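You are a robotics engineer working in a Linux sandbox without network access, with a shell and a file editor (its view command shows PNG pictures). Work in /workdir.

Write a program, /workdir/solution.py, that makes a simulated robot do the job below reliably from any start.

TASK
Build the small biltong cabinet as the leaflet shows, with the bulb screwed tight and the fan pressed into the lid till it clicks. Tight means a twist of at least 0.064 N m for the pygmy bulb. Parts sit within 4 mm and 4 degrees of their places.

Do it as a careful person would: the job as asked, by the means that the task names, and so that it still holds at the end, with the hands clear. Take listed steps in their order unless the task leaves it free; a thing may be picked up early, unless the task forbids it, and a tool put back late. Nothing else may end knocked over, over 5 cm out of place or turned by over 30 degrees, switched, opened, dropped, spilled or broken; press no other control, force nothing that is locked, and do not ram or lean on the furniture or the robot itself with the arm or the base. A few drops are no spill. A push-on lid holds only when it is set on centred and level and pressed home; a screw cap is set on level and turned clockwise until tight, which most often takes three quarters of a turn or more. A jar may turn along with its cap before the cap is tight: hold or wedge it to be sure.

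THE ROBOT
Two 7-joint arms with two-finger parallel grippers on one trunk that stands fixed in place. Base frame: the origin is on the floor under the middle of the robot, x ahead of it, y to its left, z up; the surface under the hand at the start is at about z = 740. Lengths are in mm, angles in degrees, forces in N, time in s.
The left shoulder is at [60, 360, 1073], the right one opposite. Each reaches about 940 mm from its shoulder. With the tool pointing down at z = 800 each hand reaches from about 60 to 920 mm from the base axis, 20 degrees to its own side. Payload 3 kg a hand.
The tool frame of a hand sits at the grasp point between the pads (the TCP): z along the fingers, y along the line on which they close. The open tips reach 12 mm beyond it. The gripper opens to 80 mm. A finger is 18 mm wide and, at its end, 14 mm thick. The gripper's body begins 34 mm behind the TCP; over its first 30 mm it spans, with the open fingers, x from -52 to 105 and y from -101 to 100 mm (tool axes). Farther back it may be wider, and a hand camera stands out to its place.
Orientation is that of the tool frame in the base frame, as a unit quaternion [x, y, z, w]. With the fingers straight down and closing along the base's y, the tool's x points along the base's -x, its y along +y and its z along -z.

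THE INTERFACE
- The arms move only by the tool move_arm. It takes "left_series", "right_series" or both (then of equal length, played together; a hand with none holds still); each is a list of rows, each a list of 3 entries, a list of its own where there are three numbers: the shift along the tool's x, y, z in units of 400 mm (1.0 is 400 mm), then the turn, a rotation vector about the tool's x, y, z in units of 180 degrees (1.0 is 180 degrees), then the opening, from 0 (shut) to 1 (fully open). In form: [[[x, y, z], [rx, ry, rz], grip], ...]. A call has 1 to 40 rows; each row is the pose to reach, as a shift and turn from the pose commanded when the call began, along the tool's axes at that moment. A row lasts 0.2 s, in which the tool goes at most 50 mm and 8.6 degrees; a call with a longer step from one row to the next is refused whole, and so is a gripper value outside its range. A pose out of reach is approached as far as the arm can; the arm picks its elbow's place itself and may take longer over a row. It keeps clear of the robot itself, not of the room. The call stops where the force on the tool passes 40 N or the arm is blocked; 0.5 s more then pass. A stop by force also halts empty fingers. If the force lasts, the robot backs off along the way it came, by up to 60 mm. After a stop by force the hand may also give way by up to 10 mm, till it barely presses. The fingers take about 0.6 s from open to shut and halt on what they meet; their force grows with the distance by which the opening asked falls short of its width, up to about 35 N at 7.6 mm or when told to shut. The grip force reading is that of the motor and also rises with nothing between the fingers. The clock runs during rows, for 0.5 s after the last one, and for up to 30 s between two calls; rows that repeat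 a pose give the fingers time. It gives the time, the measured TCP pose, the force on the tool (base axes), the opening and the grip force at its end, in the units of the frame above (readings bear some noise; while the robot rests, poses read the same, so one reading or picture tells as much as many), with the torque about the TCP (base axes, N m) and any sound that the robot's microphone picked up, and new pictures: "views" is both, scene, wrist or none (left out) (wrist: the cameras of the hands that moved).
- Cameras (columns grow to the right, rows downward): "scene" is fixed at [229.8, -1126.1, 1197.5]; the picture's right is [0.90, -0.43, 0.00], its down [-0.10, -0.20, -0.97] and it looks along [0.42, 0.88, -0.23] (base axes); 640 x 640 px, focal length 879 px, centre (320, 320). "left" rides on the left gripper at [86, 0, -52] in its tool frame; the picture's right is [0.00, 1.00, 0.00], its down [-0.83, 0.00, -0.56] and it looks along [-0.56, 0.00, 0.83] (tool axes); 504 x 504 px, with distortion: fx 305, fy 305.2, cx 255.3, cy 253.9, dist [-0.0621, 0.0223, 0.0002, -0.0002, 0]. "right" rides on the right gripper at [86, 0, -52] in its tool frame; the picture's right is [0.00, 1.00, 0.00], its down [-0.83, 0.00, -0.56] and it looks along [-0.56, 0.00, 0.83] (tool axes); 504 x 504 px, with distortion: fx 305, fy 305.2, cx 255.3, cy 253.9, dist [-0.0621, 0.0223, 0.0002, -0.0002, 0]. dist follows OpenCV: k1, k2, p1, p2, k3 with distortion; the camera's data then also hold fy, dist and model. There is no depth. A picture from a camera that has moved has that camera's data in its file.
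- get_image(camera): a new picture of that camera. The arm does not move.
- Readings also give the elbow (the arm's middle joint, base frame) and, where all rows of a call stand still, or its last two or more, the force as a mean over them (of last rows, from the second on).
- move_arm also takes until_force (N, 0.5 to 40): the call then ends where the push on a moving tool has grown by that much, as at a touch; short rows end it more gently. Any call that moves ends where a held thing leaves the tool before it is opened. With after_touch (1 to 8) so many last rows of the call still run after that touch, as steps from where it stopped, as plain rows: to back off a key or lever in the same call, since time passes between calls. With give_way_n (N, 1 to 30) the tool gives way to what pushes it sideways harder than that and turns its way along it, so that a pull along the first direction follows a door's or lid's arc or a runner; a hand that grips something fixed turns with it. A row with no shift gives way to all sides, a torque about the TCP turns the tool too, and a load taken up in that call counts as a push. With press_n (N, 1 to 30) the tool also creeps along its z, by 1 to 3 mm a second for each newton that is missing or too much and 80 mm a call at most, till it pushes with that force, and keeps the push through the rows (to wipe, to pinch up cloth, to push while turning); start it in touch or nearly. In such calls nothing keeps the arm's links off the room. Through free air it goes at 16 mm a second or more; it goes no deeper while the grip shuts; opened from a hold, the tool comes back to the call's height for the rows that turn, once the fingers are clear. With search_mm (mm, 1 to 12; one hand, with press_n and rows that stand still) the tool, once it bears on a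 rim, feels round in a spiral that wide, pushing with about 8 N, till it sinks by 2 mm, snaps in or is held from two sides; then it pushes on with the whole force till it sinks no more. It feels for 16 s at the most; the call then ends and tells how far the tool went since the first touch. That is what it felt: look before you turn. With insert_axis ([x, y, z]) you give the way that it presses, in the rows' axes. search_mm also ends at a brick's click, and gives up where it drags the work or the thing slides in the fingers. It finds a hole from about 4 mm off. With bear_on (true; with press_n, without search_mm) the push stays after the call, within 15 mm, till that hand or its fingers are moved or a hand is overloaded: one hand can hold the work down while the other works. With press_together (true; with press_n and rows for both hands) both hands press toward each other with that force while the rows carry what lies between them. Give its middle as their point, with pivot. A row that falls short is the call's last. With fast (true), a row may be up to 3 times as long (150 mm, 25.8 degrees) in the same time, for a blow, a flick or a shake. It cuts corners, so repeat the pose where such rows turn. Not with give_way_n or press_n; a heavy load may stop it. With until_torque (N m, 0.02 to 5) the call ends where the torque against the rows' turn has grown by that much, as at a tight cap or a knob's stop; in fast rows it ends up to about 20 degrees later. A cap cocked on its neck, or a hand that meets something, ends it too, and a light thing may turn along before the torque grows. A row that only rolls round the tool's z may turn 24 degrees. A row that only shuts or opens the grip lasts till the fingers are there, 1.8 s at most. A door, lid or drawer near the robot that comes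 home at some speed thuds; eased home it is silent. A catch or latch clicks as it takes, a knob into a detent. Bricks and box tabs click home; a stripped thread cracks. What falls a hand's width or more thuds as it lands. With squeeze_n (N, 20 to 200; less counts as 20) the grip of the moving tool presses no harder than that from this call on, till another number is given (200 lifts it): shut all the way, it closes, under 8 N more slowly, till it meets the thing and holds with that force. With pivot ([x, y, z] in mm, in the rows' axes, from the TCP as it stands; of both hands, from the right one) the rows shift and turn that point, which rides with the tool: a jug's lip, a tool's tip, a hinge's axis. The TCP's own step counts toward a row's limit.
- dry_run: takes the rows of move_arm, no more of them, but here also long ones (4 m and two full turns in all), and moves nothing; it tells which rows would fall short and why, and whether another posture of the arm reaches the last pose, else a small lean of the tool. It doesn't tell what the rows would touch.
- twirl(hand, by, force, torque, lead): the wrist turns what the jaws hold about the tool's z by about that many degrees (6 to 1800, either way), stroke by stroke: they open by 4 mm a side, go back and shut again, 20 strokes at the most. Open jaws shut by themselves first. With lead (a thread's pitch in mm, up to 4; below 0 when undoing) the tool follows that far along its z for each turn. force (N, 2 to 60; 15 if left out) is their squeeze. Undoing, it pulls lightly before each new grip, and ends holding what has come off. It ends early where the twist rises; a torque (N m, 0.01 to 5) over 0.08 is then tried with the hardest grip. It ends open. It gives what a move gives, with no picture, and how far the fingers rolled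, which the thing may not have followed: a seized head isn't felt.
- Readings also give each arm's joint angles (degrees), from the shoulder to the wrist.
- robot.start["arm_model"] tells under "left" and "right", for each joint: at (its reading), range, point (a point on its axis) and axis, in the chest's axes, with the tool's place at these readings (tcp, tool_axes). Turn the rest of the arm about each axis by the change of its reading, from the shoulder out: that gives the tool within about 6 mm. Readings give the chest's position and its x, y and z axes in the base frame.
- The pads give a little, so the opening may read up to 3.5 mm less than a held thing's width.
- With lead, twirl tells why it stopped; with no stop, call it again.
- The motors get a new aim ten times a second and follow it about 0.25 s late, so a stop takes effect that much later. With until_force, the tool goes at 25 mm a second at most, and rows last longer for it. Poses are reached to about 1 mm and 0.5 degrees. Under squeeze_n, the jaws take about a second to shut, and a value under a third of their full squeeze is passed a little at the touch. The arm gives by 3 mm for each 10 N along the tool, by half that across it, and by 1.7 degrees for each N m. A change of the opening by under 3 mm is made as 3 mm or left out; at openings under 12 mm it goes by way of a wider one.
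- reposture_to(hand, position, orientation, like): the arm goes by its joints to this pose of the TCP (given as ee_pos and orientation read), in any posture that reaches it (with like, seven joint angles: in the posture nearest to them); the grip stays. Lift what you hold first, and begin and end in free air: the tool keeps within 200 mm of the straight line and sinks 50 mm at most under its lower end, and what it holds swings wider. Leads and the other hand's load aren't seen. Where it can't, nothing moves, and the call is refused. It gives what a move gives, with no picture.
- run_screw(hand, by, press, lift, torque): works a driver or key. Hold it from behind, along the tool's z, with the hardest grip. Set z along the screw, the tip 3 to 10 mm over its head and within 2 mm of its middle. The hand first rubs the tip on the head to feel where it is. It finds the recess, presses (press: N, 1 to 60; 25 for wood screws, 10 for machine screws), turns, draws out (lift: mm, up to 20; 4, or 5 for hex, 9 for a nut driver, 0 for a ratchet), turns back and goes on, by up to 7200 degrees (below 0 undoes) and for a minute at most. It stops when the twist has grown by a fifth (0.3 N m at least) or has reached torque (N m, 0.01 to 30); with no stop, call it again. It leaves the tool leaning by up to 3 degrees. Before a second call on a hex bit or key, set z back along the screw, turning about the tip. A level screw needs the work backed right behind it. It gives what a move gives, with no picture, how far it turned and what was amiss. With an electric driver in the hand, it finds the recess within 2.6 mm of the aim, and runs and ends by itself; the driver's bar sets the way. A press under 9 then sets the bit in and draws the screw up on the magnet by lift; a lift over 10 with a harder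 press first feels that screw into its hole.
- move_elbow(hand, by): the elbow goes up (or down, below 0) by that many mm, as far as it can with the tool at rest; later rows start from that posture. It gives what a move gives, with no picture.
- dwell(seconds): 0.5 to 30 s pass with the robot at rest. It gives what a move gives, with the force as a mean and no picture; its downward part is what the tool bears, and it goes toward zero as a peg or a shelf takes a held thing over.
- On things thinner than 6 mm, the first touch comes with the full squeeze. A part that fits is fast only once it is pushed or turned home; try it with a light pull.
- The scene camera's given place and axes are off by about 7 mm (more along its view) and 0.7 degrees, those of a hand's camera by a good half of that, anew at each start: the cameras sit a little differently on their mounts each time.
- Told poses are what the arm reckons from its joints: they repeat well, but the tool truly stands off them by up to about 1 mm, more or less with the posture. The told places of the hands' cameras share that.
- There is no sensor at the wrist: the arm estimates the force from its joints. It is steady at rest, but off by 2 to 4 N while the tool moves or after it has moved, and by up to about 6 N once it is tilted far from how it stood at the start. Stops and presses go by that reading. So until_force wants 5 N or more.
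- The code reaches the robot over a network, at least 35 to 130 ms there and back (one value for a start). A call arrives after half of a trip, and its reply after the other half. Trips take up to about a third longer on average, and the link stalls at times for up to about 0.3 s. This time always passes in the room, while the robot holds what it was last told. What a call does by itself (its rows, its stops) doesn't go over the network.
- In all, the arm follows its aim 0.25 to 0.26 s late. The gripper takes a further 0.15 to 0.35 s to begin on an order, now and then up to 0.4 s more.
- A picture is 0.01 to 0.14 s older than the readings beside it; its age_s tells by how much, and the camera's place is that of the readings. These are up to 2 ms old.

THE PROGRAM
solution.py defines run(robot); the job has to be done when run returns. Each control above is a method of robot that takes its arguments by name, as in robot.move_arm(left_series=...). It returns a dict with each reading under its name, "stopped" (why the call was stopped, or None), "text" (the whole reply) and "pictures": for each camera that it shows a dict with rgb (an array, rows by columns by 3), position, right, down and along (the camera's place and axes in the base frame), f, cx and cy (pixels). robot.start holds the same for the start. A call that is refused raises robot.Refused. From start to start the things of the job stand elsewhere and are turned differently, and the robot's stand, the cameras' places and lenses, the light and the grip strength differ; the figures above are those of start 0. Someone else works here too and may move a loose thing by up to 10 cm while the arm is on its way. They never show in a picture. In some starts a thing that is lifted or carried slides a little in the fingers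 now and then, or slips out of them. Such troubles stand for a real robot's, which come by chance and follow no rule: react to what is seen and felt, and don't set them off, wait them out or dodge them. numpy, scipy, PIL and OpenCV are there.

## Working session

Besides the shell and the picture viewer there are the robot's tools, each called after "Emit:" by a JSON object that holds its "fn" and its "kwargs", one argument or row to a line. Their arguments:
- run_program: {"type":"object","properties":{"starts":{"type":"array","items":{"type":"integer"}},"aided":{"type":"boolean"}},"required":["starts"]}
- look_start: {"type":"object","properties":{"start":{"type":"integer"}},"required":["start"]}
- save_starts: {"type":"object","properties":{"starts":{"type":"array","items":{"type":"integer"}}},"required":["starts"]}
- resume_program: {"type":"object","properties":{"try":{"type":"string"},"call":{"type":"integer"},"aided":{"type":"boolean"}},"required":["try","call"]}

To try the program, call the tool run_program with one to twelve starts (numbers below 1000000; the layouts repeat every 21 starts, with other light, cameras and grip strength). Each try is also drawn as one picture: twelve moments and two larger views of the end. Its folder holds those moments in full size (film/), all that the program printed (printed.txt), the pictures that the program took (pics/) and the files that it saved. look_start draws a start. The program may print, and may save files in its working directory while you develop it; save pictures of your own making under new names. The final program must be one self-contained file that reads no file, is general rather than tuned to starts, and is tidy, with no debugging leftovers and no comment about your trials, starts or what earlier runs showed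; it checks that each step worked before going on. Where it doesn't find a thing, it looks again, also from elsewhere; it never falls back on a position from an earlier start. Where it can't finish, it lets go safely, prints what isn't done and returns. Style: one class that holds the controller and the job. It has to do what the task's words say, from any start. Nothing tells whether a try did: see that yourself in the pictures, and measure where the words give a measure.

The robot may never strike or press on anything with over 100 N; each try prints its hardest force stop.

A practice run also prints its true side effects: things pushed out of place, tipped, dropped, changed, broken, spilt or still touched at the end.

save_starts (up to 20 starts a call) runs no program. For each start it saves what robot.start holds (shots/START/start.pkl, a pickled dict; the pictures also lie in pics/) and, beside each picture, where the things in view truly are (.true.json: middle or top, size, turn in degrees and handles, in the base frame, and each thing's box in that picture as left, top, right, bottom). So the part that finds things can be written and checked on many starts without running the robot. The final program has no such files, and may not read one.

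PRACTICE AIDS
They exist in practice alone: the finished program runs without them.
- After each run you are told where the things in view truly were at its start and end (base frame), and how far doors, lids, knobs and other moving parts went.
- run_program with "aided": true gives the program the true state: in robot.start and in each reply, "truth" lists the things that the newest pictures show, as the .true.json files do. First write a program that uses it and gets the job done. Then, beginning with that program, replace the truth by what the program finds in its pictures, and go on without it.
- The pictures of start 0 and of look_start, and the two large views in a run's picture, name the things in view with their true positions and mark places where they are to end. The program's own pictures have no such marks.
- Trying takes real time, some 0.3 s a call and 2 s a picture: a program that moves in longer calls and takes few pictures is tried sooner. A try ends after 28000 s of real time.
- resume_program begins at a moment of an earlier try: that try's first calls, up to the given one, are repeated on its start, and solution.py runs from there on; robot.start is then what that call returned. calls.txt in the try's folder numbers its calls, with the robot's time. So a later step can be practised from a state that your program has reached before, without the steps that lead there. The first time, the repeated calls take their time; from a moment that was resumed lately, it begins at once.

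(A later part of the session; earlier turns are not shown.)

```bash
cd /workdir; python3 dev/drops.py 049 330
```

```text
## 049_start105 The cabinet is built.
   post : Gl0/c13 REALSLIP FELL z746  v47c([802,353,839]|0)0.65T Gl0/c13
   post : Gl0/c2 pick failed Gl0/c0
   rod : Gr0/c73 FELL z817  v87c([671,-37,777]|65)0.41F v90c([,655,-272,,833]|34)0.05F v93c([667,-59,779]|57)0.26F v104c([673,-79,779]|25)0.34F v107c([658,,,8,783]|70)0.17F v110c([707,268,768]|3)0.20F v118c([681,-78,749]|5)0.73T Gr5/c79
## 049_start106 The cabinet is built.
## 049_start107 The cabinet is built.
   post : Gl0/c1 pick failed v50c([803,417,843]|0)0.65T Gl0/c0
## 049_start108 The cabinet is built.
## 049_start109 The cabinet is built.
   post : Gl0/c3 pick failed Gl0/c0
## 049_start110 The cabinet is built.
## 049_start111 The cabinet is built.
   place_base () : Gl0/c0 pick failed v13c([794,179,754]|0)0.83T Gl0/c1 put([598,160,757]|0)0
## 049_start112 The cabinet is built.
## 049_start113 The cabinet is built.
## 049_start114 The cabinet is built.
   clear_site 150 : Gr18/c27 pick failed v35c([851,,76,756]|1)0.82T Gl22/c166 put([,560,-150,,756]|0)21
## 049_start115 The cabinet is built.
   fan : Gr0/c0 pick failed v87c([,558,-217,,755]|1)0.82T Gr1/c1
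## 049_start116 The cabinet is built.
   clear_site 150 : Gr3/c2 pick failed v35c([803,,69,755]|2)0.81T Gr37/c38 put([,560,-150,,756]|0)36 FELL z795  v43c([720,,28,755]|1)0.80T Gr0/c2 put([,560,-150,,756]|0)0
   end panel : Gl0/c21 REALSLIP FELL z824  v74c([595,373,742]|90)0.61T nograsp drag v80c([538,491,742]|90)0.55T Gl90/c84 SQUARE put([620,460,824]|0)0
```

```bash
cd /workdir; ls runs/049_start107/film | tail -4; for s in 107 111; do tail -4 runs/049_start$s/log.txt | cut -c1-140; done; grep -m1 -B6 -A6 "pick failed" runs/049_start111/log.txt | cut -c1-170; sed -n '/FELL rod/,/grasp rod/p' runs/049_start105/log.txt | cut -c1-190; python3 - <<'E'
import cv2,glob,numpy as np,re
ims=[]
for s in (107,111):
    v=sorted(glob.glob(f'/workdir/runs/049_start{s}/v*.png'))[-1]; ims.append(cv2.resize(cv2.imread(v),(400,400)))
for i in (82,83,84,118): ims.append(cv2.resize(cv2.imread(f'/workdir/runs/049_start105/v{i:03d}.png'),(400,400)))
cv2.imwrite('/tmp/m.png',np.vstack([np.hstack(ims[:3]),np.hstack(ims[3:])]))
E
```

```text
08_692s.png
09_853s.png
10_1109s.png
11_1216s.png
   [582] t=1204 jaws 66 -> 66.0 [596.4 160.5 983.5]
   [583] SHORT move_arm [595.1, 160.2, 1004.6] [18.5, 47.0, 40.8, 68.5, -29.8, 74.0, 16.8] 
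   v94 examine fan q0.65 at [595.4 160.3 953.8] d [-0.2 -0.5 -0.7] [-0.1 -0.2  0. ] 
The cabinet is built.
   [554] t=1175 jaws 66 -> 65.8 [598.4 160.9 983.8]
   [555] SHORT move_arm [598.2, 160.5, 1004.2] [42.9, 40.9, 1.8, 68.1, -1.2, 70.6, 4.7] 
   v95 examine fan q0.65 at [597.6 159.9 953.5] d [-0.3 -0.4 -0. ] [-0.1  0.4 -0. ] 
The cabinet is built.
   v5 scan: clear panel(809,554,748) fan(786,-22,740) clear panel(869,554,748) shield(870,-30,740) post(736,353,746) lid(856,-199,740) bulb(668,15,744) post(737,416,746) 
== [17] t=26 real=348 clear_site 40 J [-35 -26   6] [18 28  0]
== [17] t=26 real=348 place_base () J [-35 -26   6] [18 28  0]
   grasp base left [792.  179.  797.   -0.    0.  -17.5] cost 0 over -42 dry 0
   v6 see_loose base q0.85 at [793.  180.1 740. ] d [1.  1.1 0. ] [ 0.  -0.  -0.1] 
   v7 close_in base q0.00 at [792.2 181.  739.7] d [ 1.  -0.8 -0.3] [-0.  -0.   0.5] 
   pick failed
   v10 search_fallen base 13s 0.80([794,179,754]|0) 0.80([794,179,754]|0) 0.80([794,179,754]|0) 0.29([816,346,744]|7) truth set()
   v13 confirm ([794,179,754]|0) q 0.83 0.0 0.83 0.0 True ([794,180,755]|0) 
   grasp base left [793.8 180.3 797.7  -0.3  -0.  -17.7] cost 1 over -41 dry 0
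   v14 see_loose base q0.85 at [793.1 179.9 740.7] d [-0.7 -0.1  0. ] [-0.  0.  0.] 
   v15 close_in base q0.62 at [793.3 180.9 739.1] d [-0.1 -1.1 -1.5] [-0.  -0.   0.7] 
   [58] t=146 jaws 0 -> 27.5 [792.8 180.5 797.4]
   FELL rod from [ 729.4 -149.5  764. ] bottom 817.0 [] scene
   FELL rod from [ 729.4 -149.5  764. ] bottom 817.0 [] right
   [475] t=1011 jaws 18 -> 18.0 [ 664.5 -122.8  819.1]
Setback: the rod slipped out of the fingers.
   [481] REPOSTURE [74.8, 23.4, -51.7, 95.6, 19.2, 70.4, 66.8] -> [5.2, -32.7, -11.1, 153.1, -7.0, 59.2, -0.7]
   v84 search_fallen rod 18s 0.36([671,-37,777]|65) 0.32([670,-37,779]|65) 0.27([,655,-272,,833]|34) 0.27([667,-59,779]|57) truth set()
   v87 confirm ([671,-37,777]|65) q 0.39 0.41 0.4 0.4 False ([670,-41,775]|62) 
   v90 confirm ([,655,-272,,833]|34) q 0.05 0.04 0.05 0.04 False ([,656,-267,,833]|30) 
   v93 confirm ([667,-59,779]|57) q 0.26 0.24 0.26 0.24 False ([670,-58,777]|58) 
   [529] REPOSTURE [-70.3, -35.6, 36.9, 144.7, 22.3, 66.8, -48.3] -> [-48.0, -27.8, 17.9, 148.6, 10.0, 58.5, -37.4]
   v96 search_fallen rod 10s 0.15([,680,,103,1006]|32) 0.15([,677,,,40,1005]|30) 0.14([777,,78,993]|31) 0.14([,611,,,79,1020]|37) truth set()
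   v101 search_fallen rod 21s 0.43([673,-79,779]|25) 0.40([658,,,8,783]|70) 0.29([682,-15,729]|30) 0.29([663,,-2,786]|62) truth set()
   v104 confirm ([673,-79,779]|25) q 0.34 0.32 0.34 0.31 False ([674,-78,770]|20) 
   v107 confirm ([658,,,8,783]|70) q 0.17 0.17 0.16 0.17 False ([655,,,6,781]|69) 
   v110 confirm ([707,268,768]|3) q 0.19 0.2 0.17 0.2 False ([706,268,766]|4) 
   v115 search_fallen rod 21s 0.28([681,-78,749]|5) 0.27([680,-77,755]|10) 0.27([681,-78,749]|5) 0.27([652,,,1,801]|65) truth set()
   v118 confirm ([681,-78,749]|5) q 0.48 0.73 0.51 0.46 True ([676,-82,763]|176) 
   grasp rod right [ 676.1 -102.3  763.8    4.8   -0.7   90. ] cost 79 over -131 dry 1
```

View /tmp/m.png

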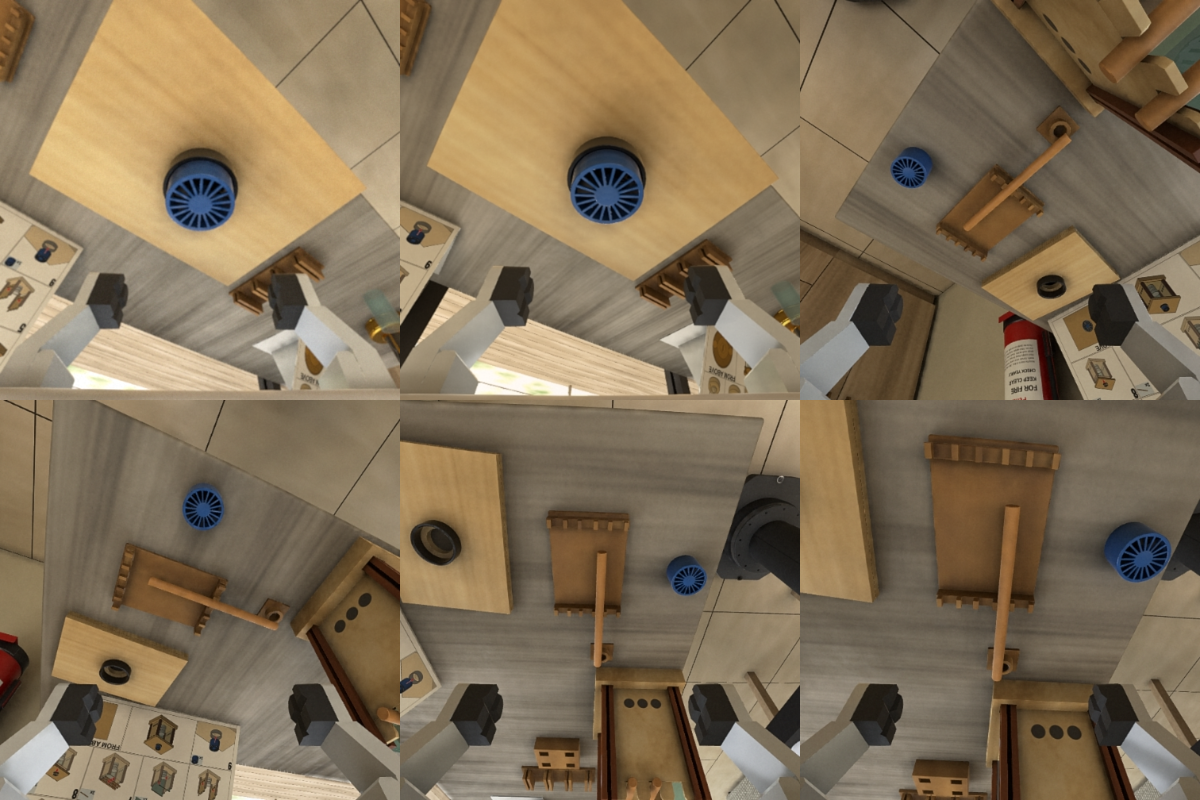

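```bash
cd /workdir && cp -r src src_049 && wc -l src/*.py && cat dev/mk.sh && ls runs 2>/dev/null | tail -5; ls
```

```text
  199 src/1_head.py
  122 src/2_parts.py
  314 src/3_vision.py
  218 src/4_motion.py
  825 src/5_job.py
 1678 total
#!/bin/bash
cd /workdir; cat src/[1-5]_*.py > solution.py
[ "$1" = final ] || cat dev/harness.py >> solution.py
python3 -m py_compile solution.py && wc -l solution.py
049_start112
049_start113
049_start114
049_start115
049_start116
__pycache__
dev
pics
runs
shots
solution.py
src
src_026
src_029
src_031
src_037
src_043
src_049
start0
tools_list.py
```

```bash
cd /workdir && cat src/1_head.py src/2_parts.py
```

```text
"""Build the small biltong cabinet: base, bulb, shield, posts, panels, rods, lid and fan.

Lengths are in mm and angles in degrees. A pose is a 4 x 4 matrix in the robot's base frame.
A part's own frame has its origin in the middle of its foot and z up; a rod's lies on its axis.
"""
from itertools import combinations, groupby, islice, product, takewhile
from types import SimpleNamespace

import cv2
import numpy as np
from numpy.linalg import inv, norm
from scipy.ndimage import map_coordinates
from scipy.spatial.transform import Rotation

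# The robot and its workspace.
TABLE, TABLE_EDGE = 740.0, 510.0
WORKSPACE = ((TABLE_EDGE, 950), (-290, 690))
SHOULDER = {"left": np.array([60, 360, 1073.0]), "right": np.array([60, -360, 1073.0])}
UPPER_ARM, FOREARM, REACH = 327, 393, 712
ROLL_MIDDLE = {"left": -45, "right": 45}
WOUND = 65  # the first or third joint's angle beyond which the arm may run into its limits
FINGERS_DOWN = np.diag([-1.0, 1.0, -1.0, 1.0])
PARKED = {"left": (400, 550, 1050), "right": (420, -400, 1050)}
TRAVEL_HEIGHT = 1025
HOVER = 8
PACE, CARRYING_PACE = 40, 14  # mm a row

# Both hands reach the site with their fingers straight down; the siding is clear of the finished cabinet.
SITE = (598, 160)
SIDING = (560, -150)
# The first post is carried round the shield by the bypass, rods rise at the ramp, and panels take the open lane before
# the racks. A panel is gripped anew at the stand. One that lies flat is turned in the clearing, and drawn to where it
# overhangs the table: its middle, and the way its top points.
BYPASS = (680, 105)
RAMP = (610, -70)
LANE = ((660, 540), (650, 375))
STAND = (620, 460)
CLEARING = (560, 450)
OVERHANG = ((545, 500), 160)

# Sweeps of the survey: hand, its place, its heading and pitch. Calibration: distance, heading, pitch, roll.
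SWEEPS = [[("left", (700, 550, 1060), 0, -15), ("left", (680, 380, 1060), 0, -10), ("left", (680, 190, 1040), -20, 0),
           ("right", (660, -30, 1025), 20, 0), ("right", (720, -150, 1025), 0, 0)],
          [("left", (720, 420, 1060), 70, 0), ("left", (640, 470, 1060), 30, 0), ("left", (720, 150, 1040), -45, 0),
           ("right", (700, 30, 1050), 45, 0), ("right", (640, -120, 1040), -20, 0)],
          [("left", (520, 480, 1060), 0, 0), ("left", (500, 250, 1060), 0, 0), ("right", (500, -100, 1040), 0, 0)]]
CALIBRATION_VIEWS = [(260, 0, 0, 0), (180, 0, -25, 0), (230, 70, -10, 0), (330, 35, 0, 0), (220, 20, -10, -18),
                     (220, -20, -10, 18), (230, -70, -10, 0)]
EDGE_DIRECTIONS = 16
PLAUSIBLE = 0.28  # how well a picture must bear out a pose that is already known closely
SWUNG, SLID = 2.5, 4  # a turn and a shift in the fingers that show beyond doubt
CORNERS = np.mgrid[-1:2:2, -1:2:2, -1:2:2].reshape(3, -1).T

# The leaflet's steps after the base: the part, its place and its turn in the base's frame.
SOCKETS = [(-60, -85), (60, -85), (-60, 85), (60, 85)]
STEPS = [("bulb", (0, 0, 44.5), 0), ("shield", (0, 0, 34.5), 0), *[("post", (x, y, 10), 0) for x, y in SOCKETS],
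         *[("end panel", (0, y, 35), 0) for y in (-85, 85)], *[("clear panel", (x, 0, 35), 90) for x in (-60, 60)],
         *[("rod", (x, 0, 188), 90) for x in (31, 0, -31)], ("lid", (0, 0, 197), 0), ("fan", (0, 0, 214), 0)]

# size: half length, half width, bottom and top. symmetry: the turn that leaves it the same, 0 if round.
# tint: a disc in log(R/G), log(G/B), measured against the table. rest: its height as it is laid out.
# sure: how well a picture must bear it out.
WOOD, RED = (0.14, 0.30, 0.27), (0.55, 0.4, 0.5)
LOOKS = {
    "base": dict(size=(81, 106, 0, 34.5), symmetry=180, tint=WOOD, rest=0, sure=0.56),
    "lid": dict(size=(81, 106, 0, 15.5), symmetry=180, tint=WOOD, rest=0, sure=0.62),
    "post": dict(size=(10, 10, 0, 195), symmetry=90, tint=RED, rest=6, sure=0.45),
    "end panel": dict(size=(55, 2, 0, 168), symmetry=180, tint=WOOD, rest=8, sure=0.43),
    "clear panel": dict(size=(80, 2, 0, 168), symmetry=180, tint=(-0.4, -0.1, 0.36), rest=8, sure=0.4),
    "rod": dict(size=(100, 6, -6, 6), symmetry=180, tint=(0.3, 0.45, 0.33), rest=24, sure=0.7),
    "fan": dict(size=(23, 23, 0, 32), symmetry=0, tint=(-0.55, -0.65, 0.6), rest=0, sure=0.5),
    "shield": dict(size=(28, 28, 0, 69), symmetry=0, tint=(-0.05, -0.1, 0.4), rest=0, sure=0.62),
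    "bulb": dict(size=(13.3, 13.3, 0, 55), symmetry=0, tint=(-0.06, -0.08, 0.34), rest=4, sure=0.55),
    "post top": dict(size=(10, 10, 0, 195), symmetry=90, tint=RED, rest=10, sure=0.4),
    "frame": dict(size=(70, 95, 0, 205), symmetry=180, tint=RED, rest=0, sure=0.4),
}
RACKS = {"post": (23, 23, -6, 26), "end panel": (45, 12, -8, 40), "clear panel": (45, 12, -8, 40),
         "rod": (70, 18, -24, 4), "bulb": (18, 18, -4, 14)}
BOSSES = {"base": (14, 14, 34.5, 57), "lid": (21, 21, 15.5, 32)}

# grip: the grasp point's offset towards the camera, its height, and the steps in which the hand may turn round it.
# jaws: their width on it and around it, and their squeeze. heading: the hand's best one, against its arm.
# lean: the tool axis about which the hand may lean to reach it, and how far.
# play: how far it may shift along and turn about the heading, the jaws' line and the vertical in the fingers.
# overlook: the offset from its seat, outwards and up, at which the camera sees both. rim: the height at which it
# would be caught if it missed. stop: the height at which it comes to rest. tolerance: how well it is lined up.
HANDLING = {
    "base": dict(hands=("left", "right"), grip=(0, 57, 10), jaws=(27.5, 60, 200), heading=0, lean=(1, 48),
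                 play=(4, 2, 4, 1, 2, 15)),
    "bulb": dict(hands=("right",), grip=(0, 42, 10), jaws=(26.5, 48, 20), heading=0, lean=(1, 0),
                 play=(1, 0.7, 2, 0, 2, 0), overlook=(0, 110), rim=12, stop=7.5, tolerance=0.7),
    "shield": dict(hands=("right", "left"), grip=(0, 63, 10), jaws=(56.2, 80, 20), heading=180, lean=(1, 48),
                   play=(2, 1, 2, 0, 2, 0), overlook=(0, 100), rim=5.5, stop=0, tolerance=0.8),
    "post": dict(hands=("left",), grip=(0, 172.5, 90), jaws=(20.2, 44, 200), heading=0, lean=(0, 0),
                 play=(2, 0.8, 0.3, 0.6, 1.5, 0.8), overlook=(0, 66), rim=24.5, stop=0, tolerance=0.4),
    "end panel": dict(hands=("left",), grip=(15.5, 145.5, 180), jaws=(4, 28, 200), heading=0, lean=(0, 7),
                      play=(3, 0.5, 2, 0.2, 1, 0.3), overlook=(30, 182), rim=170, stop=0, tolerance=0.6),
    "clear panel": dict(hands=("left",), grip=(45, 145.5, 180), jaws=(4, 28, 200), heading=0, lean=(0, 7),
                        play=(3, 0.5, 2, 0.2, 1, 0.3), overlook=(30, 182), rim=170, stop=0, tolerance=0.6),
    "rod": dict(hands=("right",), grip=(20, 2.5, 180), jaws=(10.8, 18, 200), heading=0, lean=(1, 0),
                play=(3, 0.6, 2, 0, 2, 0.6), overlook=(0, 120), rim=21, stop=0, tolerance=0.9),
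    "lid": dict(hands=("right",), grip=(0, 31.5, 10), jaws=(53.2, 80, 200), heading=180, lean=(1, 48),
                play=(2, 1, 2, 0.6, 1.5, 8), overlook=(0, 35), rim=8, stop=0, tolerance=1.0),
    "fan": dict(hands=("right",), grip=(0, 29, 10), jaws=(44.8, 66, 200), heading=0, lean=(1, 36),
                play=(2, 0.8, 2, 0, 2, 0), overlook=(0, 110), rim=15, stop=1.2, tolerance=0.6),
}
# Where else a stray part may be gripped, to be put down and taken again; the turn about its length by which it yields
# to the jaws; and the tilts at which it may be let go: it rights itself from the small ones, and lies at 90.
SPARE_GRIPS = {
    "post": ([(0, 0, z) for z in (165, 130, 97.5)], (0, 0, 20), (0, 90)),
    "rod": ([(x, 0, 0) for x in (45, -45, 80, -80)], (20, 0, 0), (0,)),
    "shield": ([(0, 0, z) for z in (55, 38, 18)], (0, 0, 0), (0, 12, 24, 90)),
    "bulb": ([(0, 0, 37)], (0, 0, 0), (90,)),
    "fan": ([(0, 0, 16)], (0, 0, 0), (0, 15, 30, 45, 90)),
}
ASIDES = [(0, 0), (0, 0), (1, 0), (0, 0), (-1, 0), (0, 1), (0, -1), (2, 0), (-2, 0), (0, 2), (0, -2)]  # tries at a seat
SKEW = 25  # how far the jaws may come askew at such a grip


class CabinetBuilder:
    """Finds the parts with the hand cameras, and puts them together with both arms."""

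    def __init__(self, robot):
        self.robot = robot
        self.random = np.random.default_rng(0)
        self.parts = self.describe_parts()
        self.tool, self.width, self.joints, self.sounds = {}, {}, {}, ""
        self.read(robot.start)
        self.first_posture = dict(self.joints)
        self.opening = {hand: min(width, 80) for hand, width in self.width.items()}
        self.mounts = {hand: [inv(self.tool[hand]) @ self.camera_pose(robot.start["pictures"][hand])]
                       for hand in SHOULDER}
        self.mount_error = {hand: np.eye(4) for hand in SHOULDER}
        self.grey = {}
        self.loose = []  # (part, pose) of what is known to lie about
        self.built = []  # (part, place in the cabinet)
        self.racks = []  # (rack, pose)
        self.lost = {}  # for a kind of part, where one that has gone astray was last
        self.load = None
        self.cabinet = None

    # ------------------------------------------------------------------ geometry

    @staticmethod
    def frame(shift=(0, 0, 0), turn=(0, 0, 0)):
        """A pose, or a stack of poses, from shifts and rotation vectors."""
        turn = np.asarray(turn, float)
        pose = np.tile(np.eye(4), turn.shape[:-1] + (1, 1))
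        pose[..., :3, :3] = Rotation.from_rotvec(turn, degrees=True).as_matrix()
        pose[..., :3, 3] = shift
        return pose

    @staticmethod
    def turn_of(pose):
        return Rotation.from_matrix(pose[:3, :3]).as_rotvec(degrees=True)

    @staticmethod
    def yaw_of(pose):
        return np.degrees(np.arctan2(pose[1, 0], pose[0, 0]))

    @staticmethod
    def apply(pose, points):
        return np.asarray(points, float) @ pose[:3, :3].T + pose[:3, 3]

    @staticmethod
    def unit(vectors):
        return vectors / np.maximum(norm(vectors, axis=-1, keepdims=True), 1e-9)

    @staticmethod
    def box(low, high):
        """A box, as the map that takes the cube from -1 to 1 onto it."""
        low, high = np.array(low, float), np.array(high, float)
        box = np.diag([*(high - low) / 2, 1.0])
        box[:3, 3] = (high + low) / 2
        return box

    def outside(self, box, points):
        """How far points lie from a box; below zero inside it."""
        excess = (np.abs(self.apply(inv(box), points)) - 1) * norm(box[:3, :3], axis=0)
        return norm(np.maximum(excess, 0), axis=-1) + np.minimum(excess.max(-1), 0)

    def raised(self, pose, height):
        return self.frame((0, 0, height)) @ pose

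    @staticmethod
    def is_upright(pose):
        return pose[2, 2] > np.cos(np.radians(25))

    @staticmethod
    def wrapped(angle, period=360):
        return (angle + period / 2) % period - period / 2

    def centre(self, part, pose):
        return self.apply(pose, part.box[:3, 3])

    def turned(self, part, turn):
        """The move that turns a part about its middle, in its own frame."""
        return self.frame(part.box[:3, 3], turn) @ self.frame(-part.box[:3, 3])

    # ------------------------------------------------------------------ the parts' shapes
    # A shape is a list of samples (point, surface normal, direction into the face).
    # Samples of a round skin have no such direction: they count where they lie on the silhouette.

    def face(self, corners, normal=(0, 0, 1)):
        """The border of a flat face, counter-clockwise about its normal; clockwise for a hole."""
        corners, samples = np.array(corners, float), []
        for start, end in zip(corners, np.roll(corners, -1, 0)):
            length, along = norm(end - start), self.unit(end - start)
            trim = min(1.5, length / 4)
            for step in np.linspace(trim, length - trim, int(np.clip(length / 4, 5, 30))):
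                samples.append([start + step * along, normal, np.cross(normal, along)])
        return np.array(samples)

    def rectangle(self, x, y, half_x, half_y, z):
        return [(x + a * half_x, y + b * half_y, z) for a, b in ((-1, -1), (1, -1), (1, 1), (-1, 1))]

    def prism(self, section, height):
        """Both ends and the outer side faces of an upright prism."""
        section = np.array(section, float)
        low, high = (np.c_[section, np.full(len(section), z)] for z in (0, height))
        faces = [self.face(high), self.face(low[::-1], (0, 0, -1))]
        for i in range(len(section)):
            normal = self.unit(np.cross(low[i] - low[i - 1], (0, 0, 1)))
            if (low @ normal).max() < low[i] @ normal + 0.1:
                faces.append(self.face([low[i - 1], low[i], high[i], high[i - 1]], normal))
        return np.concatenate(faces)

    @staticmethod
    def revolve(rings, count):
        """Turn samples that lie in the x-z plane about the z axis."""
        turns = Rotation.from_euler("z", np.arange(count) * 360 / count, degrees=True).as_matrix()
        return np.einsum("tij,rsj->rtsi", turns, np.array(rings, float)).reshape(-1, 3, 3)

    def circle(self, radius, z):
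        return self.revolve([[(radius, 0, z), (0, 0, 1), (-1, 0, 0)]], max(32, int(2.4 * radius)))

    def rims(self, radius, height):
        """Where a cylinder's wall ends."""
        return self.revolve([[(radius, 0, 0), (1, 0, 0), (0, 0, 1)], [(radius, 0, height), (1, 0, 0), (0, 0, -1)]], 48)

    def skin(self, profile):
        """A surface of revolution from its (radius, height) corners, bottom to top."""
        profile, rings, previous = np.array(profile, float), [], None
        for start, end in zip(profile, profile[1:]):
            slope = np.arctan2(start[0] - end[0], end[1] - start[1])
            places = [(start, a) for a in np.arange(previous, slope, 0.2)] if previous is not None else []
            count = max(2, int(norm(end - start) / 4))
            places += [(start + (end - start) * (k + 0.5) / count, slope) for k in range(count)]
            rings += [[(r, 0, z), (np.cos(a), 0, np.sin(a)), (0, 0, 0)] for (r, z), a in places]
            previous = slope
        return self.revolve(rings, 72)

    def moved(self, pose, shape):
        shape = shape @ pose[:3, :3].T
        shape[:, 0] += pose[:3, 3]
        return shape

    def shape_at(self, part, pose):
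        return self.moved(pose, part.shape if self.is_upright(pose) else part.tipped_shape)

    def describe_shapes(self):
        """What shows of each part when it stands, and when it is tipped."""
        corner = np.array([(10, -2.5), (4, -2.5), (4, 2.5), (10, 2.5), (10, 10)])
        grooved = np.concatenate([corner @ self.frame(turn=(0, 0, 90 * k))[:2, :2].T for k in range(4)])
        post_top = self.face(np.c_[grooved, np.full(len(grooved), 195)])
        notch = ((8.7, 168), (7, 164.5), (7, 147), (-7, 147), (-7, 164.5), (-8.7, 168))
        notches = [(x + dx, z) for x in (31, 0, -31) for dx, z in notch]
        stand_up, lay_down = self.frame((0, 2, 0), (90, 0, 0)), self.frame((-100, 0, 0), (0, 90, 0))
        collar = [[(26.5, 0, 32), (-1, 0, 0.1), (1, 0, 0)], [(26.5, 0, 15.5), (1, 0, 0), (0, 0, -1)]]
        shapes = {
            "base": [self.face(self.rectangle(0, 0, 81, 106, 34.5))]
                    + [self.face(self.rectangle(x, y, 10.5, 10.5, 34.5)[::-1]) for x, y in SOCKETS],
            "bulb": [self.skin([(0, 17.5), (7.8, 17.5), (13.25, 26.8), (13.25, 46.7), (5, 55), (0, 55)]),
                     self.circle(5, 55)],
            "shield": [self.circle(28.1, 69)],
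            "post": [self.prism(grooved, 195)],
            "post top": [post_top],
            "frame": [self.moved(self.frame((x, y, 10)), post_top) for x, y in SOCKETS],
            "end panel": [self.moved(stand_up, self.prism([(-55, 0), (55, 0), (55, 168), *notches, (-55, 168)], 4))],
            "clear panel": [self.moved(stand_up, self.prism([(-80, 0), (80, 0), (80, 168), (-80, 168)], 4))],
            "rod": [self.moved(lay_down, self.skin([(0, 0), (6, 0), (6, 200), (0, 200)]))],
            "lid": [self.face(self.rectangle(0, 0, 81, 106, 15.5)), self.revolve(collar, 64)],
            "fan": [self.circle(23, 32), self.skin([(0, 0), (23, 0), (23, 32)])],
        }
        flanks = {"shield": [self.skin([(28.1, 0), (28.1, 69), (0, 77)]), self.rims(28.1, 69)],
                  "fan": [self.rims(23, 32)], "bulb": [self.skin([(0, 0), (6.8, 3), (6.8, 17.5)])]}
        return {name: (np.concatenate(pieces), np.concatenate(pieces + flanks.get(name, [])))
                for name, pieces in shapes.items()}

    def solid(self, half_x, half_y, bottom, top):
        """A box, and points that fill it."""
        low, high = (-half_x, -half_y, bottom), (half_x, half_y, top)
        ticks = [np.linspace(a, b, int((b - a) / 12) + 3) for a, b in zip(low, high)]
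        return SimpleNamespace(box=self.box(low, high), bulk=np.stack(np.meshgrid(*ticks), -1).reshape(-1, 3), top=top)

    def describe_parts(self):
        parts, shapes = {}, self.describe_shapes()
        for name, looks in LOOKS.items():
            part = parts[name] = self.solid(*looks["size"])
            vars(part).update(looks, **HANDLING.get(name, {}), name=name)
            part.shape, part.tipped_shape = shapes[name]
            part.radii = np.sqrt((part.box[:3, :3] ** 2).sum() - np.diag(part.box)[:3] ** 2)
            part.rack = self.solid(*RACKS[name]) if name in RACKS else None
            part.spare_spots, part.yielding, part.tilts = SPARE_GRIPS.get(name, ([], (0, 0, 0), (0,)))
            part.ends = [self.turned(part, (turn, 0, 0)) for turn in (0, 180)[:1 + (name in ("post", "clear panel"))]]
            if name in BOSSES:
                part.bulk = np.r_[part.bulk, self.solid(*BOSSES[name]).bulk]
            if not part.symmetry:
                radius = part.size[0]
                part.bulk[:, :2] *= radius / np.maximum(norm(part.bulk[:, :2], axis=1, keepdims=True), radius)
        return parts

    def pad_borders(self, hand):
        """The edges of the black finger pads that a hand's own camera sees, in the tool frame."""
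        y, samples = self.width[hand] / 2 + 9.4, []
        for s in (-1, 1):
            samples += [[(9, s * y, z), (1, 0, 0), (0, -s, 0)] for z in np.linspace(-4, 8.5, 10)]
            samples += [[(9, s * (y - dy), 9.95), (1, 0, 0), (0, 0, -1)] for dy in np.linspace(1, 7, 10)]
            samples += [[(-9, s * (y - dy), -4.95), (0, 0, -1), (1, 0, 0)] for dy in np.linspace(2, 7, 10)]
        return np.array(samples, float)
```

```bash
cd /workdir && cat src/3_vision.py
```

```text
    # ------------------------------------------------------------------ seeing

    def camera_pose(self, picture):
        axes = np.array([picture["right"], picture["down"], picture["along"]]).T
        return self.frame(picture["position"], self.turn_of(axes))

    def look(self, hand):
        """A new picture. Its camera's place also tells the tool's pose, more finely than the readings."""
        picture = self.robot.get_image(camera=hand)["pictures"][hand]
        camera = self.camera_pose(picture)
        self.mounts[hand].append(inv(self.tool[hand]) @ camera)
        mount = np.mean(self.mounts[hand], axis=0)
        self.tool[hand] = camera @ inv(self.frame(mount[:3, 3], self.turn_of(mount)))
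        rgb = picture["rgb"].astype(np.float32)
        view = SimpleNamespace(hand=hand, camera=camera, tool=self.tool[hand], rgb=rgb, size=np.array(rgb.shape[1::-1]),
                               focal=np.array([picture["f"], picture.get("fy", picture["f"])]),
                               centre=np.array([picture["cx"], picture["cy"]]),
                               dist=picture.get("dist", np.zeros(5)), gripper=[], tint=None, mask=1)
        logs = np.log(cv2.GaussianBlur(rgb, (0, 0), 1.0) + 4)
        view.chroma = logs[..., :2] - logs[..., 1:]
        if hand not in self.grey:
            self.attune(view)
        view.chroma -= self.grey[hand]
        view.gripper = self.own_boxes(hand)
        return view

    def attune(self, view):
        """Learn a camera's colour cast from the table, and its rough place on its mount from the hand's own pads."""
        spots = np.mgrid[slice(*WORKSPACE[0], 10), slice(*WORKSPACE[1], 10)].reshape(2, -1).T
        pixels = self.project(view, np.c_[spots, np.full(len(spots), TABLE)])
        columns, rows = pixels[self.in_picture(view, pixels)].astype(int).T
        self.grey[view.hand] = np.median(view.chroma[rows, columns], axis=0)
        pads = SimpleNamespace(tipped_shape=self.pad_borders(view.hand), tint=(0, 0, 0.7), symmetry=0, top=0)
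        pose, quality = self.fit([view], pads, view.tool, (18, 18, 18, 0, 0, 0))
        if quality > 0.55:
            self.mount_error[view.hand] = self.frame(view.camera[:3, :3].T @ (view.tool - pose)[:3, 3])

    def own_boxes(self, hand):
        """The parts of the gripper that stand in its camera's way."""
        inner = self.width[hand] / 2 - 0.5
        boxes = [self.box((-60, -110, -120), (36, 110, -33))]
        for side in (-1, 1):
            boxes.append(self.box((-11, side * inner, -12), (11, side * (inner + 18), 13)))
            boxes.append(self.box((-14, side * (inner + 3), -34), (14, side * (inner + 34), -6)))
        return [self.tool[hand] @ box for box in boxes]

    def project(self, view, points):
        seen = self.apply(inv(view.camera @ self.mount_error[view.hand]), points)
        x, y = (seen[..., k] / np.maximum(seen[..., 2], 1.0) for k in (0, 1))
        k1, k2, p1, p2, k3 = view.dist
        r2 = np.minimum(x * x + y * y, 3)
        gain = 1 + r2 * (k1 + r2 * (k2 + r2 * k3))
        bent = (x * gain + 2 * p1 * x * y + p2 * (r2 + 2 * x * x), y * gain + p1 * (r2 + 2 * y * y) + 2 * p2 * x * y)
        return np.stack(bent, -1) * view.focal + view.centre

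    @staticmethod
    def in_picture(view, pixels):
        inside = (pixels > 5) & (pixels < view.size - 6)
        return inside[..., 0] & inside[..., 1]

    def outline(self, view, shape, hidden):
        """The samples that show as edges: their points, their inward normals in the picture, their share."""
        eye = (view.camera @ self.mount_error[view.hand])[:3, 3]
        sight = self.unit(eye - shape[:, 0])
        facing = (sight * shape[:, 1]).sum(1)
        is_round = ~shape[:, 2].any(1)
        beside_grazing_face = np.abs((sight * shape[:, 2]).sum(1) + 0.025) < 0.025
        shows = np.where(is_round, np.abs(facing) < 0.044, (facing > 0.1) & ~beside_grazing_face)
        points, normal, inward = shape[shows].transpose(1, 0, 2)
        is_round = is_round[shows, None]
        tangent = np.cross(normal, np.where(is_round, sight[shows], inward))
        inward = np.where(is_round, -normal, inward)
        pixels, along, into = self.project(view, [points, points + tangent, points + inward])
        across = self.unit(along - pixels)[:, ::-1] * (-1, 1)
        across *= np.where((across * (into - pixels)).sum(1) < 0, -1, 1)[:, None]
        free = self.in_picture(view, pixels)
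        for box in hidden:
            to_box = inv(box)
            start, ray = self.apply(to_box, eye)[:, None], to_box[:3, :3] @ (points - eye).T + 1e-9
            walls = (-1 - start) / ray, (1 - start) / ray
            free &= np.minimum(*walls).max(0) > np.maximum(*walls).min(0, initial=0.97)
        return points[free], across[free], free.sum() / max(len(free), 1)

    def edge_maps(self, view, part):
        """For each direction, how surely a pixel lies on an edge that has the part's tint on that side."""
        smooth = cv2.GaussianBlur(view.rgb, (0, 0), 0.9)
        level = smooth.mean(2, keepdims=True) + 25
        gx, gy = (cv2.Sobel(smooth, cv2.CV_32F, a, 1 - a, scale=1 / 8) / level for a in (1, 0))
        xx, yy, xy = ((a * b).sum(2) for a, b in ((gx, gx), (gy, gy), (gx, gy)))
        offset = (view.chroma - np.float32(part.tint[:2])) / part.tint[2]
        tinted = np.exp(-(offset * offset).sum(2) ** 2)
        maps = []
        for angle in np.arange(EDGE_DIRECTIONS) * 2 * np.pi / EDGE_DIRECTIONS:
            c, s = np.float32(np.cos(angle)), np.float32(np.sin(angle))
            across = np.abs(c * c * xx + 2 * c * s * xy + s * s * yy)
            edge = np.maximum(np.sqrt(across) - 1.5 * np.sqrt(np.abs(xx + yy - across)), 0) ** 2
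            beside = np.roll(tinted, (-round(2.4 * s), -round(2.4 * c)), (0, 1))
            maps.append(255 * edge / (edge + 0.03 ** 2) * beside)
        return np.rint(maps).astype(np.uint8)

    def unexplained(self, view):
        """A mask that blots out the edges of the known things and their racks."""
        mask = np.ones(view.size[::-1], np.uint8)
        edges = np.array([np.linspace(a, b, 6) for a, b in combinations(CORNERS, 2) if (a != b).sum() == 1])
        for thing, pose in self.things() + self.racks:
            cv2.polylines(mask, np.int32(self.project(view, self.apply(pose @ thing.box, edges))), False, 0, 7)
        return mask

    def layers(self, view, part, slack):
        """Edge maps that forgive a miss of about so many pixels."""
        if view.tint != part.tint:
            view.tint, view.maps = part.tint, {0: self.edge_maps(view, part) * view.mask}
        if slack not in view.maps:
            disc = cv2.getStructuringElement(cv2.MORPH_ELLIPSE, (2 * slack - 1,) * 2)
            view.maps[slack] = np.array([cv2.GaussianBlur(cv2.dilate(layer, disc), (0, 0), slack * 0.5)
                                         for layer in view.maps[0]])
        return view.maps[slack]

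    def scores(self, view, maps, points, across, moves):
        """How well an outline lies on the edge maps after each of the given moves."""
        pick = np.linspace(0, len(points) - 1, min(len(points), 120)).astype(int)
        layers = np.rint(np.arctan2(across[pick, 1], across[pick, 0]) * EDGE_DIRECTIONS / (2 * np.pi)).astype(int)
        pixels = self.project(view, (moves[:, :3] @ np.c_[points[pick], np.ones(len(pick))].T).transpose(0, 2, 1))
        columns, rows = np.rint(pixels.clip(0, view.size - 1)).astype(int).transpose(2, 0, 1)
        return (maps[layers % EDGE_DIRECTIONS, rows, columns] * self.in_picture(view, pixels)).mean(1) / 255

    def find_edges(self, view, points, across, reach):
        """The strongest change of colour within so many pixels across each sample."""
        steps = np.arange(-reach - 1.5, reach + 1.6, 0.5)
        pixels = self.project(view, points)
        beside = np.array([-1, 0, 1.0])[:, None, None, None] * (across[:, ::-1] * (-1, 1))[:, None]
        spots = pixels[:, None] + steps[:, None] * across[:, None] + beside
        colour = np.stack([map_coordinates(view.rgb[..., k], [spots[..., 1], spots[..., 0]], order=1, mode="nearest")
                           for k in range(3)], -1).mean(0)
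        change = norm(colour[:, 4:] + colour[:, 3:-1] - colour[:, 1:-3] - colour[:, :-4], axis=-1) / 2
        best = change[:, 1:-1].argmax(1) + 1
        before, peak, after = (change[np.arange(len(best)), best + k] for k in (-1, 0, 1))
        shift = steps[best + 2] + 0.25 * (before - after) / np.minimum(before - 2 * peak + after, -1e-6)
        weight = (peak >= np.maximum(before, after)) * peak ** 2 / (peak ** 2 + 12 ** 2)
        return pixels + (shift * (weight > 0))[:, None] * across, weight

    def refine(self, sights, pivot, spread, reaches, start):
        """Robust least squares on edges. A sight is (view, shape, boxes that hide it, whether it may move).

        Six unknowns move the shapes about the pivot and six more the camera on its mount;
        spread tells how far each may plausibly go."""
        prior = np.diag(4 / np.maximum(spread, 1e-3) ** 2)
        x = np.array(start, float)

        def posed(values):
            move = pivot @ self.frame(values[:3], values[3:6]) @ inv(pivot)
            mount = self.frame(values[6:9], values[9:])
            return [(SimpleNamespace(**{**vars(view), "camera": view.camera @ mount}), move if moves else np.eye(4))
                    for view, _, _, moves in sights]

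        def misses(values):
            return np.concatenate([((self.project(view, self.apply(move, points)) - edges) * across).sum(1)
                                   for (view, move), (points, across, edges, _) in zip(posed(values), matches)])

        for reach in reaches:
            matches = []
            for (view, move), (_, shape, hidden, _) in zip(posed(x), sights):
                points, across, _ = self.outline(view, self.moved(move, shape), hidden)
                matches.append((self.apply(inv(move), points), across, *self.find_edges(view, points, across, reach)))
            miss, strength = misses(x), np.concatenate([match[3] for match in matches])
            slopes = np.stack([(misses(x + step) - miss) / 0.01 for step in np.eye(12) * 0.01], 1)
            change = np.zeros(12)
            for scale in np.geomspace(reach, max(0.4, reach / 8), 6):
                weight = 4 * strength / (1 + ((miss + slopes @ change) / scale) ** 2) ** 2
                change = -np.linalg.solve(slopes.T @ (slopes * weight[:, None]) + prior,
                                          slopes.T @ (weight * miss) + prior @ x)
            x += change
        return x

    def things(self):
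        """All parts whose poses are known, but for the one in the hand."""
        return self.loose + [(part, self.cabinet @ place) for part, place in self.built]

    def screens(self, view, part, pose):
        """The boxes that may hide some of a part: the gripper, the other parts, the racks."""
        others = self.things()
        if self.load and self.load.part is not part:
            others.append((self.load.part, self.load_pose()))
        boxes = [at @ other.box for other, at in others if norm(self.centre(other, at) - self.centre(part, pose)) > 15]
        if not self.is_upright(pose):
            boxes += [at @ rack.box for rack, at in self.racks]
        elif part.top > 100:
            boxes.append(self.box((0, -1000, 0), (2000, 1000, TABLE + 45)))
        return view.gripper + boxes

    def outlines(self, views, part, pose):
        """The part's outline in those of the pictures that show some of it."""
        shape = self.shape_at(part, pose)
        outlines = [(view, *self.outline(view, shape, self.screens(view, part, pose))) for view in views]
        return [outline for outline in outlines if len(outline[1]) >= 12]

    def support(self, outlines, part, slack, moves):
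        """How well the pictures bear out an outline after each of the moves (0 to 1)."""
        total = sum(share * self.scores(view, self.layers(view, part, slack), points, across, moves)
                    for view, points, across, share in outlines)
        return total / sum(share for *_, share in outlines) if outlines else np.zeros(len(moves))

    def quality(self, views, part, pose):
        return self.support(self.outlines(views, part, pose), part, 1, np.eye(4)[None])[0]

    def fit(self, views, part, pose, spread, pivot=None, slack=3):
        """The part's pose near a guess, and how well the pictures bear it out.

        spread is how far the guess may be off: shifts along and turns about the pivot's axes."""
        pivot = pose if pivot is None else pivot
        spread, outlines = np.array(spread, float), self.outlines(views, part, pose)
        spread[5] *= part.symmetry > 0 or abs(pivot[:3, 2] @ pose[:3, 2]) < 0.9
        if not outlines:
            return pose, 0.0
        tries = self.random.uniform(-1, 1, (1500, 6)) * self.random.uniform(0.3, 1.3, (1500, 1)).clip(0, 1)
        for forgiven, steps in ((slack, (0.2, 0.12)), (slack // 3, (0.1, 0.05, 0.03))):
            for step in steps:
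                moves = pivot @ self.frame(tries[:, :3] * spread[:3], tries[:, 3:] * spread[3:]) @ inv(pivot)
                merit = self.support(outlines, part, forgiven, moves) - 0.01 * (tries * tries).sum(1)
                best = tries[np.argsort(-merit)[:25]]
                tries = np.r_[best, np.repeat(best, 20, 0) + self.random.normal(0, step, (500, 6))].clip(-1, 1)
        sights = [(view, self.shape_at(part, pose), self.screens(view, part, pose), True) for view, *_ in outlines]
        x = self.refine(sights, pivot, np.r_[spread, np.zeros(6)], (2, 1.5, 1), np.r_[best[0] * spread, np.zeros(6)])
        pose = pivot @ self.frame(x[:3], x[3:6]) @ inv(pivot) @ pose
        return pose, self.quality(views, part, pose)

    def fit_resting(self, view, part, pose, shift, turn):
        """A fit of a part whose height is known from what it rests on. The shift may be a pair: along it and across."""
        pivot = self.frame((*self.centre(part, pose)[:2], pose[2, 3]), (0, 0, self.yaw_of(pose)))
        found, quality = self.fit([view], part, pose, (*np.broadcast_to(shift, 2), 2, 0, 0, turn), pivot)
        return self.raised(found, pose[2, 3] - found[2, 3]), quality

    def prominence(self, view, part, pose):
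        """One if the picture has the part's top and most of its outline in plain sight, else less."""
        share = self.outline(view, self.shape_at(part, pose), self.screens(view, part, pose))[2]
        return min(1, share / 0.5) * self.in_picture(view, self.project(view, self.apply(pose, (0, 0, part.top))))

    def guesses(self, view, part, rest, count, slack=3):
        """Where in the workspace the picture may show the part, resting in the given way: the best few poses."""
        layers = self.layers(view, part, slack)
        size = norm(rest[:2, :3] @ part.box[:3, :3])
        step = slack * (4 / 3 if size > 50 else 1)
        shifts = np.mgrid[-48:48:step, -48:48:step, :1].reshape(3, -1).T
        moves = self.frame(shifts, np.zeros_like(shifts))
        yaws = np.arange(0, max(part.symmetry, 1) if self.is_upright(rest) else 360, min(15, 110 * slack / size))
        hidden = view.gripper + self.screens(view, part, rest)[::-1][:int(part.top > 100 and self.is_upright(rest))]
        guesses, top = [], self.apply(rest, part.bulk)[:, 2].max()
        for tile in np.mgrid[slice(*WORKSPACE[0], 96), slice(*WORKSPACE[1], 96), :1].reshape(3, -1).T + (40, 40, 0):
            seen = self.in_picture(view, self.project(view, tile + shifts + (0, 0, top)))
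            away = min(norm(tile[:2] - SHOULDER[hand][:2]) for hand in getattr(part, "hands", SHOULDER))
            if seen.mean() < 0.2 or norm(tile[:2] - view.camera[:2, 3]) > 440 or away > 1000:
                continue
            for yaw in yaws:
                pose = self.frame(tile, (0, 0, yaw)) @ rest
                points, across, share = self.outline(view, self.shape_at(part, pose), hidden)
                if share < 0.3:
                    continue
                few = slice(None, None, len(points) // 12 + 1)
                likely = moves[np.argsort(-self.scores(view, layers, points[few], across[few], moves) * seen)[:40]]
                merit = self.scores(view, layers, points, across, likely) * min(1, share / 0.6)
                guesses += [(merit[k], likely[k] @ pose) for k in np.argsort(-merit)[:6] if merit[k] > 0.25]
        poses = []
        for _, pose in sorted(guesses, key=lambda guess: -guess[0]):
            if len(poses) < count and all(norm((pose - other)[:3, 3]) > 8 + size / 5 for other in poses):
                poses.append(pose)
        return poses

    def search(self, view, part, height, count=1):
        """Where the picture shows the part standing at a height: (pose, quality)s, the best first."""
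        fits = [self.fit_resting(view, part, pose, 8, 300 / norm(part.size[:2]))
                for pose in self.guesses(view, part, self.frame((0, 0, height)), 3 * count + 1)]
        hits = [(pose, quality * self.prominence(view, part, pose)) for pose, quality in fits]
        return sorted(hits, key=lambda hit: -hit[1])

    def search_fallen(self, views, part, floor):
        """Where the pictures together show a part that may lie or lean anyhow, near a height: (pose, quality)s."""
        depths, guesses = self.frame(np.outer(np.arange(-70, 36, 5), (0, 0, 1)), np.zeros((22, 3))), []
        tilts = [(0, tilt, 0) if part.name == "rod" else (tilt, 0, 0) for tilt in (0, 35, 65, 90)]
        on_its_side = [(0, 90, 0)] * (part.name == "end panel")
        for tilt, view in product(tilts + on_its_side, views):
            rest = self.frame(turn=tilt)
            bulk = self.apply(rest, part.bulk)
            rest = self.frame((*-bulk.mean(0)[:2], floor + 10 - bulk[:, 2].min())) @ rest
            for guess in self.guesses(view, part, rest, 12, 6):
                sight = self.camera_towards(view, self.centre(part, guess))
                nearer = (self.frame(-lift * sight[:3, 2]) @ guess for lift in (0, 20, 40))
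                for pose in islice((pose for pose in nearer if self.is_vacant(part, pose, touching=True)), 1):
                    sight = self.camera_towards(view, self.centre(part, pose))
                    outlines = self.outlines(views, part, pose)
                    merit = self.support(outlines, part, 9, sight @ depths @ inv(sight)).max()
                    guesses.append((merit * self.coverage(outlines), pose, sight))
        tried, hits = [], []
        for _, pose, sight in sorted(guesses, key=lambda guess: -guess[0]):
            if len(hits) < 24 and sum(norm(other - sight[:3, 3]) < 50 for other in tried) < 6:
                tried.append(sight[:3, 3])
                rough, _ = self.fit(views, part, pose, (12, 12, 70, 25, 25, 8), sight, 9)
                hits.append(self.fit_free(views, part, rough))
        return hits

    @staticmethod
    def coverage(outlines):
        """One if at least two pictures show a part well, else less."""
        return min(1, sorted([0, 0] + [share for *_, share in outlines])[-2] / 0.5)

    def camera_towards(self, view, point):
        """A frame at the point whose z runs along the camera's line of sight to it."""
        turn = Rotation.align_vectors([point - view.camera[:3, 3]], [(0, 0, 1)])[0]
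        return self.frame(point, turn.as_rotvec(degrees=True))

    def fit_free(self, views, part, pose):
        """A fit in all six ways."""
        pivot = pose @ self.frame(part.box[:3, 3])
        pose, quality = self.fit(views, part, pose, np.r_[6, 6, 6, np.minimum(25, 400 / part.radii)], pivot)
        return pose, quality * self.coverage(self.outlines(views, part, pose))
```

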